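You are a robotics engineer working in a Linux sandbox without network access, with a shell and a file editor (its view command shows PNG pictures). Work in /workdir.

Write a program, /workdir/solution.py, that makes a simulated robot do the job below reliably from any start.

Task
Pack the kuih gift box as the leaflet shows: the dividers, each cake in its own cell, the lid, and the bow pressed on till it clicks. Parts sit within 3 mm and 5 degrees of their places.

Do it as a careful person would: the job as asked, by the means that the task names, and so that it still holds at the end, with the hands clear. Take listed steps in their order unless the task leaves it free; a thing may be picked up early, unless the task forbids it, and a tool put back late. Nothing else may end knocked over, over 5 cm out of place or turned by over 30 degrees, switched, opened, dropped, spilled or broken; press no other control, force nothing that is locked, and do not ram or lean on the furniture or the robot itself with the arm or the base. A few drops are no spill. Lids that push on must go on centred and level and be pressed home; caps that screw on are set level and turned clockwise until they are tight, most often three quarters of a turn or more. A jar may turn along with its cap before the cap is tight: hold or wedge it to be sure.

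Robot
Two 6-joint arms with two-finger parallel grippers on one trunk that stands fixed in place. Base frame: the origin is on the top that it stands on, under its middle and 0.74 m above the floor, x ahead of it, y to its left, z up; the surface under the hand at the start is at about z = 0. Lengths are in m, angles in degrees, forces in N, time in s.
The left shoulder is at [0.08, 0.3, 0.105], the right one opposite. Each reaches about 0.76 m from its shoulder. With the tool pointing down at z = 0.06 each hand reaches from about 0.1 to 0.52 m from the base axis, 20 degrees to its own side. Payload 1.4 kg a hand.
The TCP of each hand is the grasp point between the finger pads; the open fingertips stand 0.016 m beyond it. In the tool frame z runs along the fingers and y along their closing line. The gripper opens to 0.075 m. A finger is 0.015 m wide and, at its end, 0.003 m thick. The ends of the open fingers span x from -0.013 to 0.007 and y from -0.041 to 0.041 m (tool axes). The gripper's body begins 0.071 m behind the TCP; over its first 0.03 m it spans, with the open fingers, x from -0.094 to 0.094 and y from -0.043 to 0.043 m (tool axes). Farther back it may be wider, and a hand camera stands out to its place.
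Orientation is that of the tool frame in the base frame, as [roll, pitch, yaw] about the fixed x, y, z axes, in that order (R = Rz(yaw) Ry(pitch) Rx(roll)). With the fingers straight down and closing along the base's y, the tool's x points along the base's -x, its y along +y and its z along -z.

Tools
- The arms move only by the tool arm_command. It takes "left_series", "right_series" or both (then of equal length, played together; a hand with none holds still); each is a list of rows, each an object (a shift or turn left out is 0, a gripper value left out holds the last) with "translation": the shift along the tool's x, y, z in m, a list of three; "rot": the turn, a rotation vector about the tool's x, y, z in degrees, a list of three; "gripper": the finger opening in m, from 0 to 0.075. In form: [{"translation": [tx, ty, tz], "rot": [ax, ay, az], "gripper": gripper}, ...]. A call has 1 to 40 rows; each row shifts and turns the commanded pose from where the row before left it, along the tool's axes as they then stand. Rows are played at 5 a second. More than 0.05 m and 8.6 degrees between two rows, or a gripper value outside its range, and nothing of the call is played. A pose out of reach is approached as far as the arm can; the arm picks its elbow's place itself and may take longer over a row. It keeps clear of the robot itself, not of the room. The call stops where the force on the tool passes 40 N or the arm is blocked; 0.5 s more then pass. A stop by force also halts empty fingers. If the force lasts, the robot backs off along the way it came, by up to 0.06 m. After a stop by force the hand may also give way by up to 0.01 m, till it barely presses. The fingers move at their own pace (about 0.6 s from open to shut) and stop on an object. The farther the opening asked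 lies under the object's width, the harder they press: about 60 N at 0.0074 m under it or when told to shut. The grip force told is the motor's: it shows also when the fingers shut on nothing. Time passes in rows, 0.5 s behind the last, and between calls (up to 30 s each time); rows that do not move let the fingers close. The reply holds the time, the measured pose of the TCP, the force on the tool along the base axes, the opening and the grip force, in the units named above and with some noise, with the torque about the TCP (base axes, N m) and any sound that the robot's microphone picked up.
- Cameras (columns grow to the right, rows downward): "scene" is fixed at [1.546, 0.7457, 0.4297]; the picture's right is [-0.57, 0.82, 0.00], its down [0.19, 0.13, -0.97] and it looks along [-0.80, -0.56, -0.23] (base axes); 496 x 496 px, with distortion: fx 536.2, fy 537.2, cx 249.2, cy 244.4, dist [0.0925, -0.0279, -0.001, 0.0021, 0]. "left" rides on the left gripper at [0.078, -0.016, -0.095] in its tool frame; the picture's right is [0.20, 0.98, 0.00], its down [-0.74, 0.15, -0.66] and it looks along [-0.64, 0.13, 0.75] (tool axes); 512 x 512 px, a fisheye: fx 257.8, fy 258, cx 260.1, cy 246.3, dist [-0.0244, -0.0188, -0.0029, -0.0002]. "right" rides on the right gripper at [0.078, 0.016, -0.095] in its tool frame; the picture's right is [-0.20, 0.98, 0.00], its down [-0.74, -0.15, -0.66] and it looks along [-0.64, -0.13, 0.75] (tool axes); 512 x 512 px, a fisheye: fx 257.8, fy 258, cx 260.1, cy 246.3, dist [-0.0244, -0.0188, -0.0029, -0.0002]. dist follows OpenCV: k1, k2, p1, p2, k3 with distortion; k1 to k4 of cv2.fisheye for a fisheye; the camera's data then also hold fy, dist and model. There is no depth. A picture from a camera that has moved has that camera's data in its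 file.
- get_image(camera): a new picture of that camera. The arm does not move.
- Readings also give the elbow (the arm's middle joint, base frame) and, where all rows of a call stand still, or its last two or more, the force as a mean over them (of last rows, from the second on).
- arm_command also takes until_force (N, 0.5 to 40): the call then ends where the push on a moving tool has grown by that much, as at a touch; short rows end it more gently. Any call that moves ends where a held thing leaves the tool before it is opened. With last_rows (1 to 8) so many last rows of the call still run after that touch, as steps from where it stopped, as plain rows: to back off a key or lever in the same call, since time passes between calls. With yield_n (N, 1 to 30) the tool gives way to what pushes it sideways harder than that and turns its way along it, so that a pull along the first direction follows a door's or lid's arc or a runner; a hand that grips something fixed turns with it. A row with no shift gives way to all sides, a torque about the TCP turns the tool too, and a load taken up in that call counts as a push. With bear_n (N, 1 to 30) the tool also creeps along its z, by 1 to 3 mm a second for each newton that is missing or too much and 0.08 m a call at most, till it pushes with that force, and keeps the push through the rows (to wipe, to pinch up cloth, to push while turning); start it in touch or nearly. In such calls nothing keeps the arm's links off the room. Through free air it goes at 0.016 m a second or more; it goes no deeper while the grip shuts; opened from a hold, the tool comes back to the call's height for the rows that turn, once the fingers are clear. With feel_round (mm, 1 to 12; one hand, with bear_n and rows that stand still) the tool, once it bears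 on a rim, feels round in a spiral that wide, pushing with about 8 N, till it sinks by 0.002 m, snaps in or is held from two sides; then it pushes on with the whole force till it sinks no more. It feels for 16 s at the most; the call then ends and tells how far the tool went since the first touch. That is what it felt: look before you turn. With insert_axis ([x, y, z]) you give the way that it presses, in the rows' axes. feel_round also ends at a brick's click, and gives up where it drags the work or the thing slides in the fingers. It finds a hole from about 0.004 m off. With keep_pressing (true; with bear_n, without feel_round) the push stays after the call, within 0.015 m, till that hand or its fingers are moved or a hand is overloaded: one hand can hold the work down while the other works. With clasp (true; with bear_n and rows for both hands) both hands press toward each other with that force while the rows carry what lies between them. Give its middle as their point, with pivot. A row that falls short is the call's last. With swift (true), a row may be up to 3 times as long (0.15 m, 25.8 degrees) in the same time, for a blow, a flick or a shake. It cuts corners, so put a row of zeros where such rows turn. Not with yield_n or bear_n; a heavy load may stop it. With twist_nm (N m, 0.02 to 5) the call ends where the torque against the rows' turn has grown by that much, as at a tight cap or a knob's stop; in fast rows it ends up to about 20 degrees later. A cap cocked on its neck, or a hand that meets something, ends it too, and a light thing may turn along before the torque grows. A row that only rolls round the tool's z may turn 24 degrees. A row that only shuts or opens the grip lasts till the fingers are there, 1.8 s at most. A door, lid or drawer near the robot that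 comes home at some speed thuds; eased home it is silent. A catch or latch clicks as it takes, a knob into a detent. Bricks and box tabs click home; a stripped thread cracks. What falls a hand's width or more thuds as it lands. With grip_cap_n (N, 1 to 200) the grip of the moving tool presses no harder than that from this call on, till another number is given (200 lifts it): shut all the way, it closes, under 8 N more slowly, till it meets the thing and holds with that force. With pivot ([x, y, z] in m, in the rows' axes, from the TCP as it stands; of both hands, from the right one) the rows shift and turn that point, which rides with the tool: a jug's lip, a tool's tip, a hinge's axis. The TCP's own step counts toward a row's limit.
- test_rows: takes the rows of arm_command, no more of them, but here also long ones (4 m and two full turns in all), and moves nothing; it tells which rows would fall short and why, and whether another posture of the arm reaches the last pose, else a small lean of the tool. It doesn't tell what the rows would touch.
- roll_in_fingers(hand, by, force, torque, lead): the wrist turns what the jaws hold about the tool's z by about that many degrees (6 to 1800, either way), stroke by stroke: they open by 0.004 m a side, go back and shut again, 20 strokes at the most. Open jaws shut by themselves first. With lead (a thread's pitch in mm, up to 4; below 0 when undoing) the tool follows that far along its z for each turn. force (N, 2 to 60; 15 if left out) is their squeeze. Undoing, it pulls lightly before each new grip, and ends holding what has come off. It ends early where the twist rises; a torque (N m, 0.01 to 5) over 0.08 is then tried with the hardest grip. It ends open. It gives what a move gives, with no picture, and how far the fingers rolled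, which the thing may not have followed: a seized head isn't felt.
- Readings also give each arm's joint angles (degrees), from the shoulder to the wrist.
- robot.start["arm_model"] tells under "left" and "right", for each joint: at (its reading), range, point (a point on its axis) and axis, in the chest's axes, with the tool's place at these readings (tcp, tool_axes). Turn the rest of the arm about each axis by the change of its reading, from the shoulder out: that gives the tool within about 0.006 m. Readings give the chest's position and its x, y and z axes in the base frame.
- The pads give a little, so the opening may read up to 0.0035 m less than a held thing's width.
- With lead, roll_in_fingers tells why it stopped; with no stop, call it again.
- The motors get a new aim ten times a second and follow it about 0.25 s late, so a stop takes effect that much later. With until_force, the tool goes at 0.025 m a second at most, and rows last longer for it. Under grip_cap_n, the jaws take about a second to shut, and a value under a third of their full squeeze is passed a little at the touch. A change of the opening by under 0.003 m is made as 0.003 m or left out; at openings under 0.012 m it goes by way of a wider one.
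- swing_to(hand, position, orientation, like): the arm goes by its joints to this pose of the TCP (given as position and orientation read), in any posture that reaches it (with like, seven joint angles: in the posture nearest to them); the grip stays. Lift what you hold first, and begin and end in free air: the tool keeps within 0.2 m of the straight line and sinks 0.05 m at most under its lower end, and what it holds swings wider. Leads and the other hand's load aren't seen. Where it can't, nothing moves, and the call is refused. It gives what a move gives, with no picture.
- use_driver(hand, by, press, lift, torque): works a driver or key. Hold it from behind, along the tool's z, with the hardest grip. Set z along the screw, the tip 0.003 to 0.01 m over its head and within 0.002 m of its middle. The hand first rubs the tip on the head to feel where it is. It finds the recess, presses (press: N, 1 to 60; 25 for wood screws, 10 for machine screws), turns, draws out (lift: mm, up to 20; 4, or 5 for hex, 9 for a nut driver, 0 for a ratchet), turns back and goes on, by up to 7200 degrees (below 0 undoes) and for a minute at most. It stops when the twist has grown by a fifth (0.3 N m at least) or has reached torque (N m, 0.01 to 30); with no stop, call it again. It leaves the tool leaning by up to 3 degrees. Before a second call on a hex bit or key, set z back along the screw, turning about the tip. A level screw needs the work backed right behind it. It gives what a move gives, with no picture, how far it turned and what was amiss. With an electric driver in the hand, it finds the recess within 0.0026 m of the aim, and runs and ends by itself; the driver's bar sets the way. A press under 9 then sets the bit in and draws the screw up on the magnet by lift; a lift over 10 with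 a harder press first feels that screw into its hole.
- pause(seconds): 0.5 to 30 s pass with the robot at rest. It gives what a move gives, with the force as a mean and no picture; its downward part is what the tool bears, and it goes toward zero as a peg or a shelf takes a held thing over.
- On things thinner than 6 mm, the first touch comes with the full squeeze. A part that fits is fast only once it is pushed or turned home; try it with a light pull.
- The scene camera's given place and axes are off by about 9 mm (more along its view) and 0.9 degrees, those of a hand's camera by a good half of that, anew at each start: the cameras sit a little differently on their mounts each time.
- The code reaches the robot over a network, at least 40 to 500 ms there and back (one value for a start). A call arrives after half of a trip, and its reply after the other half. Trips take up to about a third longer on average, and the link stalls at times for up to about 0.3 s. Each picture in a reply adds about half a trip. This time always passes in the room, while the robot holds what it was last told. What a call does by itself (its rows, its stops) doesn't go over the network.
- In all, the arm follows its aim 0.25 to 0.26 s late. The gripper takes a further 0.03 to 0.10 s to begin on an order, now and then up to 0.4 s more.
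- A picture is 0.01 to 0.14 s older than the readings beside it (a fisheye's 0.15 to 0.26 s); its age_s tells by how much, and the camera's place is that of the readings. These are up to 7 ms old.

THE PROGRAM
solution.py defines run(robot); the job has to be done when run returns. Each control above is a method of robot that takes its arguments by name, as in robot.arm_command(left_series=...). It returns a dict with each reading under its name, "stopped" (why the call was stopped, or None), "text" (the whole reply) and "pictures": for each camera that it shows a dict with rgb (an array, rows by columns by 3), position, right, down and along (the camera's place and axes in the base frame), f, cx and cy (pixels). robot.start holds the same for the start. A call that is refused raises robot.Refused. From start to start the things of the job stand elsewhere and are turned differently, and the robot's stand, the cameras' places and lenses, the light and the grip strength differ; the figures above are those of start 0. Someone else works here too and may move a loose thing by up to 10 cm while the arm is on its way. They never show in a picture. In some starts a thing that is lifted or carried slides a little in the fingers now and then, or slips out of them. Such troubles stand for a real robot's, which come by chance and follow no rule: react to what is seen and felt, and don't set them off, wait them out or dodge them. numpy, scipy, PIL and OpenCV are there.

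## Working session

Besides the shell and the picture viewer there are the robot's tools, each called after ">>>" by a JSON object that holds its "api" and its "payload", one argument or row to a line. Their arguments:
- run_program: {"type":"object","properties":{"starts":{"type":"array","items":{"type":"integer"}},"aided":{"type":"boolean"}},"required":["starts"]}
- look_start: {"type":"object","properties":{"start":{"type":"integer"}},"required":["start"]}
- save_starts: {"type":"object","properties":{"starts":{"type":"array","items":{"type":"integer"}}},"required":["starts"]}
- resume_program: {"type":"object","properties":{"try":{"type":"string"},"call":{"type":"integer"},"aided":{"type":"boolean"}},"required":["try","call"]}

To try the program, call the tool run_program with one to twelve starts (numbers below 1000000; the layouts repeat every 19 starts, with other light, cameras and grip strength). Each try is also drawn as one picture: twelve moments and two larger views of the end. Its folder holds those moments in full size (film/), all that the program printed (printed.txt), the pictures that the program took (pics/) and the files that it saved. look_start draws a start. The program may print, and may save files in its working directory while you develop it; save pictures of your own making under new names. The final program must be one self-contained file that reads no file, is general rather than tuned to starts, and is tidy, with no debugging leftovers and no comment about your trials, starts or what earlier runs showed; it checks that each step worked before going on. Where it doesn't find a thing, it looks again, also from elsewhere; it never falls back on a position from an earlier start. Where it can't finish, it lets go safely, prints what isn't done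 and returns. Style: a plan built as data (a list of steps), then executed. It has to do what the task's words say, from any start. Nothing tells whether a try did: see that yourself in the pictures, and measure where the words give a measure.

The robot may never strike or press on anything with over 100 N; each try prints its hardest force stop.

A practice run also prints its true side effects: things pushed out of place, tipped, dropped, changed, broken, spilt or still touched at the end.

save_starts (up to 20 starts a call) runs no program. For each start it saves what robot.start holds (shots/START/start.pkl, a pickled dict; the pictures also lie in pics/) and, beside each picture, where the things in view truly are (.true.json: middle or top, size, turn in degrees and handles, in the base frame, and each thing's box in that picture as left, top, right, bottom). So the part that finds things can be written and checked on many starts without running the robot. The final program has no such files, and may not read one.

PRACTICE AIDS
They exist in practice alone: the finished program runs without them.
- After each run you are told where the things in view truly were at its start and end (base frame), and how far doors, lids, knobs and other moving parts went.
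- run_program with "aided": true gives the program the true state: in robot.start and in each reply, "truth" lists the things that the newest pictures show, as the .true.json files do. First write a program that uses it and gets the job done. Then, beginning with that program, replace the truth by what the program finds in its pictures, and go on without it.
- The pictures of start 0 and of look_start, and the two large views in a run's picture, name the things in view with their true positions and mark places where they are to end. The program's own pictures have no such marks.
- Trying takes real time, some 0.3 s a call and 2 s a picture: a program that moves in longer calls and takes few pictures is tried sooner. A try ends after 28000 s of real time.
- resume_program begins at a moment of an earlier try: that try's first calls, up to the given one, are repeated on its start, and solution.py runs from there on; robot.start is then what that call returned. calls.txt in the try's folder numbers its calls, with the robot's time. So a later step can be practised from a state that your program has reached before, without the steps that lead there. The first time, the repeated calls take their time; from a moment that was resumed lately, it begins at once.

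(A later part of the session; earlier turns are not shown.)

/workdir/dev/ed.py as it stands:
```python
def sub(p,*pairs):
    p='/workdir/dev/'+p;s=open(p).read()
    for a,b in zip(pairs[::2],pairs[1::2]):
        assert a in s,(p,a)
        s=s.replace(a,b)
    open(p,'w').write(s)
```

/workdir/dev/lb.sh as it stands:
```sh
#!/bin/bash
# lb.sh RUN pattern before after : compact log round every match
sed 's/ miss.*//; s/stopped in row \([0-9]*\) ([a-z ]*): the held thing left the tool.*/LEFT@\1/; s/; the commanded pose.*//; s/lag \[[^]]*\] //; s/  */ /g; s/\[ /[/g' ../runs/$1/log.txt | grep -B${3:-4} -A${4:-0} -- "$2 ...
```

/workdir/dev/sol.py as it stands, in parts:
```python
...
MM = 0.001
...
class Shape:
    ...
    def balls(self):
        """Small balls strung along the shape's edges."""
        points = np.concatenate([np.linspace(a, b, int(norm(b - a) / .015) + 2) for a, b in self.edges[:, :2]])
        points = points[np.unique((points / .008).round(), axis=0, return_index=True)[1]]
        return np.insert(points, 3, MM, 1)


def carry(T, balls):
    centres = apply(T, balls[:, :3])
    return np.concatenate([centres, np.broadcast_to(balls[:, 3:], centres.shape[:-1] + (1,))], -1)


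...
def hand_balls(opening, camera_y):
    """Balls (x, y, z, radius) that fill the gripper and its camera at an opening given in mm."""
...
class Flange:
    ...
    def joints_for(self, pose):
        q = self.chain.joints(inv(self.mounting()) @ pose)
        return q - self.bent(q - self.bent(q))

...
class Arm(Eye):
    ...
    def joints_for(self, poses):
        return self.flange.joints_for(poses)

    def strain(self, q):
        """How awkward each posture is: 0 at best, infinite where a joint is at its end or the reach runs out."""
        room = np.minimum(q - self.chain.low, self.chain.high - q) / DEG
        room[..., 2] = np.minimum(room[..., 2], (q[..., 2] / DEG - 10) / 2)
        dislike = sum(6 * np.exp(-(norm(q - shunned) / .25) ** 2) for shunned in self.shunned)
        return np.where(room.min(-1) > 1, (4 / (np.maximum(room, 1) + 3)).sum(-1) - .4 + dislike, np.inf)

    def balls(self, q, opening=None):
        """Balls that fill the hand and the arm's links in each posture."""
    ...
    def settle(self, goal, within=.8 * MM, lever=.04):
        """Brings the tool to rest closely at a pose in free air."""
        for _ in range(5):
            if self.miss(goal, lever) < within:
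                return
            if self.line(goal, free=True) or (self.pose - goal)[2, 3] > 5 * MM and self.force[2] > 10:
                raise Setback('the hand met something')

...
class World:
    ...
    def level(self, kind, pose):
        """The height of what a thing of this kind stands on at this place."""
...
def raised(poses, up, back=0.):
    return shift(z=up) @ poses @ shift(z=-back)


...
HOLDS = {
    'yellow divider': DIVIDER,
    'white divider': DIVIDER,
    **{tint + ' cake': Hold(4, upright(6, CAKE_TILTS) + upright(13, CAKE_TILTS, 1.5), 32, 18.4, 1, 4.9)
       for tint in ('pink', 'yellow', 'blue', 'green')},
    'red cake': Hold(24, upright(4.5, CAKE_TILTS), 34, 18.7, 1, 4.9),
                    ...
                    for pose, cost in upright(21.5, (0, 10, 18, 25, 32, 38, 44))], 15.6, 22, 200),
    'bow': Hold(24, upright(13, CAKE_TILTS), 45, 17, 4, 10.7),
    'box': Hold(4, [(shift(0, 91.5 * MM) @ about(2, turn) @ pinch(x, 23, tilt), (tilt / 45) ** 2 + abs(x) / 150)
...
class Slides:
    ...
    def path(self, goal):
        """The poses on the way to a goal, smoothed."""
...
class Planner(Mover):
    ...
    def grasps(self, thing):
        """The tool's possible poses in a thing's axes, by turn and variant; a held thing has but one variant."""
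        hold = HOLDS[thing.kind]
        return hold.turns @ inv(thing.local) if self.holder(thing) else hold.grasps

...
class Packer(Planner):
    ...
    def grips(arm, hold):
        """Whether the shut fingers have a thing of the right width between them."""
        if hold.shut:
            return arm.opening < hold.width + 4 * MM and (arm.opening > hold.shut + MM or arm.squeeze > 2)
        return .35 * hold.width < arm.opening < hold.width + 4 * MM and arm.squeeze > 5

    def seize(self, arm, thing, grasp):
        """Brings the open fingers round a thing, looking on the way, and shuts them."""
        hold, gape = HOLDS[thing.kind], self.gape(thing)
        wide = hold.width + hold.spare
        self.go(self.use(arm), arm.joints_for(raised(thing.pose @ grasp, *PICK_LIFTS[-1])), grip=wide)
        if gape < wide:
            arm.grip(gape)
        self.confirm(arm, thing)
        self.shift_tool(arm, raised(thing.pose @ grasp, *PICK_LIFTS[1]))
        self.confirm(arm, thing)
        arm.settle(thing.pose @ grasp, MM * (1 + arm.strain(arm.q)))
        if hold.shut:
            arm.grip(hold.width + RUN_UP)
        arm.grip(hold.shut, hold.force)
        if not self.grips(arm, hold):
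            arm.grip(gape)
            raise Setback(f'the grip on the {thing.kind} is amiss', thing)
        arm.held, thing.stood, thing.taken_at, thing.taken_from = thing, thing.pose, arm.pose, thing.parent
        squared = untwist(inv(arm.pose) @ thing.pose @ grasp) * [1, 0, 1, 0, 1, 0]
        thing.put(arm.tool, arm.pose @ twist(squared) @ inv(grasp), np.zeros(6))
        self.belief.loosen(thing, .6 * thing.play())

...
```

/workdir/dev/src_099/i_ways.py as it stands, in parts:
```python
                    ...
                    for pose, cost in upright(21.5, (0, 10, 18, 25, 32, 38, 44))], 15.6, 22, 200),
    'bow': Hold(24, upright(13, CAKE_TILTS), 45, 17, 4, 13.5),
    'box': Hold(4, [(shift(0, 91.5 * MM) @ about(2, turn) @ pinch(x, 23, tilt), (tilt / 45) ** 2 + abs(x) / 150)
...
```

```bash
cd /workdir/dev; cat src/f_arm.py; ./lb.sh 103_start179 "met something" 7 1 | tail -32 | cut -c1-220
```

```text
# ---------------------------------------------------------------- moving

class Setback(Exception):
    """A move or a check did not go as meant; the things in doubt are looked for and the step is tried afresh."""

    def __init__(self, what, *doubted):
        super().__init__(what)
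        self.doubted = doubted


FRICTION = np.array([.14, .35, .13, .2, .22, .17]) * DEG     # how far each joint trails its command
STIFFNESS = 550                                              # of the arm in touch (N a metre)


class Arm(Eye):
    """One arm. Poses are true ones in the base frame, except aim: the commanded pose, as the robot reads it."""

    def __init__(self, robot, belief, side):
        super().__init__(belief, side, robot.start)
        self.robot, self.aim, self.lead = robot, self.told(robot.start), np.zeros(6)
        self.held, self.reply, self.clicks, self.shunned = None, robot.start, 0, []
        self.camera_y = round(self.camera.local[1, 3] / MM)

    @property
    def q(self):
        return self.flange.q

    @property
    def pose(self):
        return self.tool.pose

    @property
    def force(self):
        return np.array(self.reply.get(self.side + '_mean force', self.reply[self.side + '_ft_force']))

    @property
    def squeeze(self):
        return self.reply[self.side + '_grip_force']

    def joints_for(self, poses):
        return self.flange.joints_for(poses)

    def strain(self, q):
        """How awkward each posture is: 0 at best, infinite where a joint is at its end or the reach runs out."""
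        room = np.minimum(q - self.chain.low, self.chain.high - q) / DEG
        room[..., 2] = np.minimum(room[..., 2], (q[..., 2] / DEG - 10) / 2)
        dislike = sum(6 * np.exp(-(norm(q - shunned) / .25) ** 2) for shunned in self.shunned)
        return np.where(room.min(-1) > 1, (4 / (np.maximum(room, 1) + 3)).sum(-1) - .4 + dislike, np.inf)

    def balls(self, q, opening=None):
        """Balls that fill the hand and the arm's links in each posture."""
        opening = self.opening if opening is None else opening
        hand = carry(self.flange.pose_at(q), hand_balls(round(opening / MM), self.camera_y))
        parts = np.array([0, .4, .7, 1, 1.2, 1.45, 1.7, 2, 2.5])
        links = np.maximum(1 - abs(parts[:, None] - np.arange(4)), 0) @ self.chain.links(q)
        radii = np.broadcast_to(np.array([50, 40, 40, 55, 65, 55, 45, 42, 42])[:, None] * MM, links.shape[:-1] + (1,))
        return np.concatenate([hand, np.concatenate([links, radii], -1)], -2)

    def send(self, poses, grip=None, **options):
        """Commands these poses, one a row; tells why the robot stopped short, if it did."""
        steps = untwist(inv(np.r_[[self.aim], poses[:-1]]) @ poses)
        rows = [dict(translation=step[:3].tolist(), rot=(step[3:] / DEG).tolist()) for step in steps]
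        if grip is not None:
            rows[0]['gripper'] = float(np.clip(grip, 0, .075))
        for first in range(0, len(rows), 40):
            self.reply = self.robot.arm_command(**{self.side + '_series': rows[first:first + 40]}, **options)
            self.aim = poses[min(first + 40, len(rows)) - 1]
            self.moved(self.chain.joints(self.told(self.reply)))
            self.opening = self.reply[self.side + '_width']
            self.clicks += any(sound in str(self.reply.get('heard')) for sound in ('snap', 'click'))
            balked = 'out of reach' in self.reply['text']
            if balked:
                self.shunned.append(self.chain.joints(poses[-1]))
            if self.reply['stopped'] or balked:
                self.aim, self.lead = self.told(self.reply), np.zeros(6)
                return self.reply['stopped'] or 'out of reach'

    def follow(self, path, stride, free=False, **options):
        """Moves through these postures by at most stride a row, leading each joint by its friction."""
        path = np.r_[[self.q], path]
        fine = np.concatenate([np.linspace(a, b, 12)[1:] for a, b in zip(path, path[1:])])
        start, leads = self.chain.joints(self.aim), [self.lead]
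        for change in np.diff(fine, axis=0, prepend=path[:1]):
            leads.append(np.clip(leads[-1] + 3 * change, -FRICTION, FRICTION))
        fine = np.r_[[start], fine + leads[1:] + np.linspace(1, 0, len(fine))[:, None] * (start - self.q - self.lead)]
        poses = self.chain.tool(fine)
        steps = untwist(inv(poses[:-1]) @ poses[1:])
        way = np.r_[0, np.cumsum(np.maximum(norm(steps[:, :3]) / stride,
                                            norm(steps[:, 3:]) / min(stride * 5, 7.5 * DEG)) + 1e-9)]
        marks = np.linspace(0, way[-1], int(way[-1]) + 2)[1:]
        if way[-1] > 2:
            marks = np.r_[marks[0] / 3, marks[:-1], marks[-1] - marks[0] / 3, marks[-1]]
        rows = np.stack([np.interp(marks, way, joint) for joint in fine.T], -1)
        rows = np.r_[rows, rows[-1:].repeat(2 * free, 0)]
        self.lead = leads[-1]
        stopped = self.send(self.chain.tool(rows), **options)
        if free and not stopped:
            self.aim = self.chain.tool(rows[-1] + .3 * (self.q + self.lead - rows[-1]))
        return stopped

    def line(self, *goals, stride=.01, loosely=False, **options):
        """Moves the tool straight to each of these poses in turn; loosely, only as nearly as the joints allow."""
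        poses = [between(a, b, np.linspace(0, 1, 9)[1:]) for a, b in zip([self.pose, *goals], goals)]
        path = self.joints_for(np.concatenate(poses) @ inv(self.tool.local))
        if loosely:
            bent = path + np.maximum(7 * DEG - path[:, 2:3], 0) * [0, -.5, 1, -.5, 0, 0]
            path = np.clip(bent, self.chain.low + DEG, self.chain.high - DEG)
        elif path[-1, 2] < 2 * DEG or (path[3:] < self.chain.low).any() or (path[3:] > self.chain.high).any():
            raise Setback('the way is out of reach')
        return self.follow(path, stride, **options)

    def miss(self, goal, lever=.04):
        """How far the tool is from a pose; height counts half, a turn as it shows at the end of the lever."""
        return np.hypot(norm((goal - self.pose)[:3, 3] * [1, 1, .5]), lever * apart(goal, self.pose)[1])

    def settle(self, goal, within=.8 * MM, lever=.04):
        """Brings the tool to rest closely at a pose in free air."""
        for _ in range(5):
            if self.miss(goal, lever) < within:
                return
            if self.line(goal, free=True) or (self.pose - goal)[2, 3] > 5 * MM and self.force[2] > 10:
                raise Setback('the hand met something')

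    def press(self, force):
        """Leans straight down, harder and harder, till the tool bears this force or something clicks."""
        clicks = self.clicks
        for _ in range(16):
            depth = np.clip((force + 2 - self.force[2]) / STIFFNESS, 3 * MM, 8 * MM)
            stopped = self.send((shift(z=-depth) @ self.aim)[None].repeat(3, 0))
            if stopped or self.clicks > clicks or self.force[2] > force:
                break
        self.send(between(self.aim, shift(z=-2 * MM) @ self.told(self.reply), [.25, .5, .75, 1]))
        return self.clicks > clicks

    def grip(self, opening, force=200):
        """Moves the fingers till they rest, pressing with no more than this force."""
        self.send(self.aim[None].repeat(2 if force > 8 else 5, 0), grip=opening, grip_cap_n=force)
        for _ in range(4):
            before = self.opening
            if abs(before - opening) < 1.6 * MM or self.squeeze > min(force, 40) * .7:
                break
            self.send(self.aim[None].repeat(2, 0))
            if abs(self.opening - before) < .4 * MM:
                break
SETBACK the hand met something
 634 t1818 l 9 p [321.5 568.1 60.6] F [-1.7 -3.5 -0.6] w61.7 g0.1 
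--
look 173 left bow:73,71/152/1513/97 | [322.4 572. 22.8] t180 y-2 m0.82
RIGHT tilt 180 left pick 40 put 50 -> 90 true [0.316, 0.559, 0.018] tilt 180 z [0.0, 0.036]
 643 t1856 l 21 p [303.5 576.4 61.3] F [-0.3 -3.4 -0.2] w61.7 g0.1 
look 174 left bow:67,73/194/2941/103 | [321.5 569. 17. ] t179 y-2 m0.79
 645 t1860 l 7 p [316. 570.4 22.6] F [0.3 5.3 -1.6] w61.7 g0.0 
look 175 left bow:56,79/246/4702/109 | [321.3 568.9 17.1] t180 y-2 m0.78
 647 t1863 l 4 p [317. 570.3 20.6] F [-4.2 -2.2 12.6] w60.8 g0.0 
SETBACK the hand met something
 648 t1866 l 9 p [317.3 569.6 64.8] F [-1. -0.9 -1.4] w61.7 g0.0 
--
look 178 left bow:82,81/174/1834/100 | [323.5 572.3 22.4] t180 y-2 m0.86
RIGHT tilt 180 left pick 40 put 50 -> 90 true [0.316, 0.559, 0.018] tilt 180 z [0.0, 0.036]
 657 t1900 l 22 p [304.2 577.2 64.5] F [-0.1 -2.8 0.2] w61.7 g0.1 
look 179 left bow:69,71/192/2825/103 | [321.7 569. 16.5] t179 y-2 m0.80
 659 t1904 l 7 p [315.5 571.4 25.1] F [-0.7 -0.5 1.3] w61.7 g0.1 
look 180 left bow:56,75/240/4505/108 | [321.6 568.7 16.8] t180 y-2 m0.76
 661 t1907 l 4 p [317.3 571.3 19.5] F [-3.5 -0.7 11.1] w61.1 g0.1 
SETBACK the hand met something
 662 t1909 l 9 p [318.4 570.5 65.3] F [0.8 1.7 -1.5] w61.7 g0.0 
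--
 671 t1949 l 21 p [306.1 581.7 65.1] F [-0.4 -2. -0.3] w61.7 g0.1 
look 184 left bow:68,72/190/2808/103 | [321.5 568.8 16.7] t179 y4 m0.79
 673 t1953 l 7 p [318.1 571.8 24.3] F [-0.7 -1.3 1.7] w61.7 g0.0 
look 185 left bow:56,74/242/4527/108 | [321.3 568.6 16.6] t180 y4 m0.78
 675 t1956 l 4 p [318.2 571.4 20.2] F [-3. 0.6 8.6] w61.1 g0.0 
 676 t1957 l 3 p [318.2 571.3 19.8] F [-3.4 -0.3 9.9] w61.1 g0.0 
 677 t1959 l 3 p [318.3 571.4 19.6] F [-4. -1.4 12.1] w61.1 g0.0 
SETBACK the hand met something
SETBACK too many setbacks
```

```bash
cd /workdir/dev; ./lb.sh 103_start178 "amiss" 9 1 | cut -c1-200; ./lb.sh 103_start179 "amiss" 9 1 | cut -c1-200; cat bg.py
```

```text
look 112 left bow:51,58/218/3378/103 
 398 t1159 l 7 p [303.7 414.5 43.1] F [-1.6 -0.2 1.2] w61.6 g0.0 
look 113 left bow:48,51/266/4859/98 
 400 t1162 l 4 p [304.5 414.3 29.4] F [0.5 -0.2 1.7] w61.6 g0.2 
 401 t1164 l 3 p [304.6 413.8 28.5] F [-3. -0.9 -0.6] w61.6 g0.0 
 402 t1166 l 3 p [306.6 414.4 28.3] F [1.9 0. 0.9] w61.6 g0.1 
 403 t1167 l 2 p [306.6 414.4 28.4] F [-1.2 -0.7 -0.2] w52.8 g0.1 
 404 t1170 l 5 p [306.8 414.5 28.5] F [-1.3 -0.7 0. ] w33.6 g1.6 LEFT@5
 405 t1171 l 2 p [306.6 414.7 28.4] F [0.1 0.3 0.1] w61.6 g0.1 
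SETBACK the grip on the bow is amiss
 406 t1174 l 8 p [306.4 414.7 77.8] F [0. -0.5 -1.4] w61.6 g0.0 
--
look 128 left bow:45,51/274/4975/94 
 440 t1299 l 4 p [306.2 414.5 28.2] F [-0.6 0.3 1.7] w61.6 g0.1 
 441 t1301 l 3 p [306. 415. 29.2] F [2.6 1.1 0.1] w61.6 g0.1 
 442 t1303 l 3 p [306.4 414. 28.8] F [-0.8 -0.5 0. ] w61.6 g0.1 
 443 t1304 l 3 p [306.7 412. 28.2] F [1.1 1.7 1.1] w61.6 g0.0 
 444 t1306 l 3 p [306.8 413. 27.6] F [-0.7 -0.6 -0.5] w61.6 g0.1 
 445 t1308 l 2 p [307. 412.8 27.6] F [0.5 -0.1 -0. ] w52.8 g0.1 
 446 t1310 l 5 p [306.7 413.3 27.6] F [0.2 -0.1 0.2] w33.6 g2.0 LEFT@5
 447 t1312 l 2 p [306.7 413.3 27.6] F [-0.1 0. -0.4] w61.6 g0.1 
SETBACK the grip on the bow is amiss
 448 t1315 l 8 p [308. 413.5 76.4] F [0.8 0.3 -1.8] w61.6 g0.1 
WAY bow left 0.5 tilt 12 at [-3.1 -0.8 28.1]
 363 t1028 l 4 p [255.9 384.9 124.8] F [-1. 0.5 -1.7] w62.3 g0.0 
look 93 left bow:61,66/194/2832/113 
 365 t1032 l 7 p [259.8 388.2 86. ] F [1.7 -1.4 2.8] w62.3 g0.1 
look 94 left bow:47,67/222/3945/114 
 367 t1035 l 4 p [260.1 387.8 69.7] F [0.5 0.8 1.6] w62.3 g0.0 
 368 t1036 l 2 p [260.2 387.5 69.7] F [-0. 0.1 0.2] w52.1 g0.1 
 369 t1039 l 5 p [260.2 387.5 69.7] F [0.3 -0.2 0.9] w35.0 g2.0 
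 370 t1040 l 2 p [260.1 387.5 69.5] F [-0.8 -0.3 -0. ] w61.7 g0.0 
SETBACK the grip on the bow is amiss
 371 t1043 l 8 p [260. 387.7 120.3] F [0.5 0.5 -1.4] w61.7 g0.0 
--
WAY bow left 0.5 tilt 20 at [3.9 -0. 28.5]
 399 t1123 l 12 p [268.4 376.1 125.7] F [-1.3 -1.7 -0.8] w62.0 g0.1 
look 104 left bow:42,56/202/2803/116 
 401 t1127 l 7 p [276.6 377.9 85.7] F [-0.7 1. 1. ] w62.0 g0.0 
look 105 left bow:38,55/236/3938/116 
 403 t1130 l 4 p [278.2 378. 70.3] F [0.8 0.4 2.2] w62.0 g0.0 
 404 t1131 l 2 p [278.3 377. 70.4] F [-0.3 0.6 0.3] w52.1 g0.0 
 405 t1134 l 5 p [278.5 377.1 70.3] F [-0.4 -0.1 0.7] w35.0 g1.7 
 406 t1135 l 2 p [278.7 376.9 70.1] F [0.8 0.1 0.7] w61.7 g0.1 
SETBACK the grip on the bow is amiss
 407 t1138 l 8 p [278.7 376.9 121.5] F [-1.8 -1.9 -2.7] w61.7 g0.0 
"""bg.py globs: the bow's grips"""
import sys,glob,re,os
for d in sorted(sum([glob.glob('/workdir/runs/'+g) for g in sys.argv[1:]],[])):
    if not os.path.exists(d+'/log.txt'):continue
    L=open(d+'/log.txt').read().split('\n');out=[];last=''
    for i,l in enumerate(L):
        if l.startswith('look'):last=l
        m=re.search(r'w(\d+\.\d) g(\d+\.\d)',l)
        if m and ' bow:' in last and 'inhand' not in last and 50<float(m[1])<54 and float(m[2])<1 and re.search(r' [lr] 2 p',l) and re.search(r' [lr] 5 p',L[i+1]):
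            s=[]
            for x in L[i+1:i+5]:
                m=re.search(r'w(\d+\.\d) g(\d+\.\d)',x)
                if not m:break
                s.append('%.0f/%.0f'%(float(m[1]),float(m[2]))+('L' if 'left the tool' in x else ''))
            out.append(' '.join(s))
    b='BROKEN' if 'bow broken' in (open(d+'/printed.txt').read() if os.path.exists(d+'/printed.txt') else '') else ''
    if out:print(d[-12:],b,' | '.join(out[:7]))
```

```bash
cd /workdir/dev; python3 bg.py '103_*' '102_*' '100_*' '099_*'; cat lb.sh
```

```text
099_start151  35/3 35/4
099_start152  34/3 34/4
099_start153  35/3 31/6L
099_start154  36/2 36/3 36/3
099_start155  37/4 37/4 | 38/3 38/4 36/3 | 35/2 35/4 35/3
099_start156  35/3 35/3
099_start157  34/9 33/4
099_start158  36/3 36/3
100_start159  34/3 34/4
100_start160  38/12 36/4
100_start161  34/11 33/5 | 36/3 36/4 | 35/3 35/4 | 32/6 32/7 | 32/6 32/6 | 36/3 36/4 | 32/7 32/6
100_start162  36/3 36/3
100_start163  35/3 36/4
100_start164  35/3 35/3
100_start165  35/3 36/3 36/3
100_start166  37/3 37/3
100_start168  36/4 36/3
100_start169  33/4 33/5
100_start170  35/8 34/3
102_start161  34/5 33/4 | 35/3 36/3 | 35/3 36/3 | 35/3 36/3 36/4 36/4
102_start172  35/2 31/6L 31/6 | 35/2 33/5L 33/5 33/4 | 35/2 32/2L 32/2L | 31/11 30/3L | 35/8 34/3 34/3 34/4 | 36/2 32/4 32/5 32/5 | 33/10 32/5 32/5 32/5
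102_start173  36/3 36/3 | 36/3 36/3 36/3 | 35/3 35/3 | 36/2 36/3 36/3 | 36/3 36/3 | 36/2 36/3 36/2 | 36/2 36/4 36/4
102_start178  36/11 33/5 | 36/3 36/3 | 36/2 36/4 36/3 | 36/4 36/3 36/3 36/4 | 37/3 37/3 37/3 37/3 | 36/4 35/3 35/3 35/3
102_start179  36/3 32/4 32/5 | 34/4 34/3 34/4 34/4 | 34/5 34/4 | 35/2 32/5 32/5 | 36/2 32/6 32/6 | 36/12 33/4 | 36/3 35/2 35/3 35/3
103_start161  36/3 36/4 | 36/6 35/4 | 35/3 35/4 | 33/5L 33/4 33/5 33/5 | 34/7 34/4L | 35/3 35/3 35/4 35/4 | 35/4 35/4 35/4 35/4
103_start172  34/2L 34/2L | 35/2 35/3 35/3 35/3 | 36/2 34/0L | 34/3L 34/2 34/2 34/2 | 35/2 35/2 35/2 35/2 | 33/3L 33/3 33/3 33/3 | 33/2L 33/2 33/2
103_start178  36/2 37/3 36/3 | 36/4 36/3 | 35/3 35/3 | 36/4 35/4 35/3 35/3 | 37/4 37/3 37/3 36/3 | 36/3 36/3 | 36/4 36/3
103_start179  36/2 36/2 | 37/4 35/2L | 37/0 34/3L 34/3 34/4 | 36/2 35/2L | 36/3 35/3L | 36/2 34/2L | 36/12 33/3L
#!/bin/bash
# lb.sh RUN pattern before after : compact log round every match
sed 's/ miss.*//; s/stopped in row \([0-9]*\) ([a-z ]*): the held thing left the tool.*/LEFT@\1/; s/; the commanded pose.*//; s/lag \[[^]]*\] //; s/  */ /g; s/\[ /[/g' ../runs/$1/log.txt | grep -B${3:-4} -A${4:-0} -- "$2" | cut -c1-${W:-150}
```

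```bash
cd /workdir/dev; ./lb.sh 103_start178 "met something" 5 0 | cut -c1-200; echo; ./lb.sh 103_start172 "SETBACK the hand" 4 0 | cut -c1-200; echo;  ./lb.sh 103_start161 "SETBACK the hand" 4 0 | cut -c1-200
```

```text
 250 t686 r 4 p [368.5 55. 36. ] F [3.2 0.1 5.3] w61.6 g0.1 
 251 t688 r 3 p [368.4 54.9 35.6] F [2.4 0.1 7.4] w61.2 g0.1 
 252 t689 r 3 p [368.4 55.1 35.6] F [2.7 0.7 8.1] w61.2 g0.1 
 253 t691 r 3 p [368.4 55. 35.4] F [-1.3 -1. 7.7] w61.2 g0.1 
 254 t693 r 3 p [368.4 55. 35.2] F [1.9 0.4 10.4] w61.2 g0.1 
SETBACK the hand met something
--
 271 t762 r 4 p [368.8 53.9 33.6] F [3.9 0. 5.9] w61.6 g0.0 
 272 t764 r 3 p [368.6 53.8 33.5] F [3.1 0.1 7.2] w61.2 g0.1 
 273 t766 r 3 p [368.7 54.3 33.8] F [0.6 -0.9 7.5] w61.6 g0.1 
 274 t768 r 3 p [368.6 54.1 33.5] F [3.7 0.2 8.6] w61.2 g0.0 
 275 t769 r 3 p [368.9 54.3 33.3] F [4.2 -0.6 10.6] w61.2 g0.0 
SETBACK the hand met something

 77 t148 l 3 p [405.3 74.2 29.3] F [1.1 -1.4 0.8] w61.7 g0.1 
 78 t149 l 2 p [405.2 74.7 29.2] F [-1.6 0.9 -0.3] w52.7 g0.1 
 79 t153 l 5 p [404.8 74.5 28.4] F [-0. -0.2 0.5] w34.4 g2.1 LEFT@5
 80 t154 l 8 p [404.4 74.4 28.7] F [-0.4 0.3 -1.2] w34.2 g1.5 LEFT@1
SETBACK the hand was stopped
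--
 191 t506 l 3 p [431. 126.3 26.3] F [0.1 0.5 0. ] w61.6 g0.1 
 192 t508 l 2 p [430.5 126.2 26.2] F [-1.4 0.6 -0.1] w52.6 g0.1 
 193 t510 l 5 p [430.8 126.3 26.1] F [1.9 0.1 0.4] w35.5 g2.1 
 194 t511 l 8 p [430.4 126.3 26.6] F [0.8 -0.5 -1.8] w33.8 g0.0 LEFT@1
SETBACK the hand was stopped
--
look 111 left bow:31,57/186/3513/74 MISSED box | [366.9 314.4 20.7] t179 y2 m0.59
 392 t1148 l 6 p [371.6 316.9 32.1] F [6.1 1.9 3.5] w61.6 g0.1 
look 112 left bow:25,58/248/5087/72 MISSED box | [364.8 315.7 22.1] t177 y2 m0.62
 394 t1151 l 4 p [368.2 315.2 24.7] F [-3.9 0.2 22.4] w61.6 g0.0 stopped in row 4 (left hand): the force on the tool passed its limit at 40 N (the rea
SETBACK the hand met something
--
look 121 left bow:31,58/200/3551/78 MISSED box | [366.5 314.4 21.5] t176 y-0 m0.65
 418 t1236 l 6 p [370.2 318.4 31.3] F [-3.7 -0.3 1.4] w61.6 g0.1 stops so far: 1, the hardest at 40 N
look 122 left bow:25,68/254/5177/79 MISSED box | [366.5 314.4 21.5] t176 y-0 m0.68
 420 t1238 l 4 p [373.5 314.7 30.4] F [-0.6 -0.4 0.7] w61.6 g0.1 stopped in row 3 (left hand): the force on the tool passed its limit at 43 N (the rea
SETBACK the hand met something

 150 t331 l 3 p [431.4 299.8 26.2] F [-3.9 0.2 -1. ] w62.3 g0.2 
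 151 t332 l 2 p [432.9 299.3 26.7] F [-1.5 -0.4 0.2] w52.2 g0.2 
 152 t335 l 5 p [432.9 299. 25.8] F [0.2 -0.3 0.3] w34.2 g6.9 
 153 t336 l 8 p [433.1 299.2 26. ] F [-0.4 -0.4 -0.3] w33.9 g4.3 LEFT@1
SETBACK the hand was stopped
```

```bash
cd /workdir/dev; cat > p_.py <<'EOF'
from ed import sub
sub('src/i_ways.py',"45, 17, 4, 10.7)","45, 17, 4, 13.5)")
sub('src/j_work.py',"""        arm.settle(thing.pose @ grasp, MM * (1 + arm.strain(arm.q)))
""","""        balls = arm.balls(arm.joints_for(thing.pose @ grasp))
        sunk = self.level(thing.kind, thing.pose) + 1.5 * MM - (balls[:, 2] - balls[:, 3]).min()
        arm.settle(raised(thing.pose @ grasp, max(sunk, 0)), MM * (1 + arm.strain(arm.q)))
""","arm.squeeze > 2)","arm.squeeze > 1.5)")
EOF
python3 p_.py; python3 build.py xf.py; python3 - <<'EOF'
import sys;sys.path.insert(0,'/workdir/dev')
from sol import *
for k,h in HOLDS.items():
    g=h.grasps[0];b=carry(g,hand_balls(round((h.width+h.spare)/MM),16));print(k,np.round((b[...,2]-b[...,3]).min(-1)*1e3,1)[:16])
EOF
```

```text
yellow divider [11.5 12.3 12.5 12.6 12.7 12.8 12.8 12.2  4.6 -0.4 11.5 12.3 12.5 12.6
 12.7 12.8]
white divider [11.5 12.3 12.5 12.6 12.7 12.8 12.8 12.2  4.6 -0.4 11.5 12.3 12.5 12.6
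 12.7 12.8]
pink cake [ 5.1  5.3  5.8  6.   6.1  6.2  6.3 12.1 12.3 12.8 13.  13.1 13.2 13.3]
yellow cake [ 5.1  5.3  5.8  6.   6.1  6.2  6.3 12.1 12.3 12.8 13.  13.1 13.2 13.3]
blue cake [ 5.1  5.3  5.8  6.   6.1  6.2  6.3 12.1 12.3 12.8 13.  13.1 13.2 13.3]
green cake [ 5.1  5.3  5.8  6.   6.1  6.2  6.3 12.1 12.3 12.8 13.  13.1 13.2 13.3]
red cake [3.6 3.8 4.3 4.5 4.6 4.7 4.8]
lid [20.5 21.3 21.5 21.6 21.7 21.7 21.8 20.5 21.3 21.5 21.6 21.7 21.7 21.8
 20.5 21.3]
bow [12.1 12.3 12.8 13.  13.1 13.2 13.3]
box [22.  22.8 23.1 23.2 23.3 22.  22.8 23.1 23.2 23.3 22.  22.8 23.1 23.2
 23.3 22. ]
```

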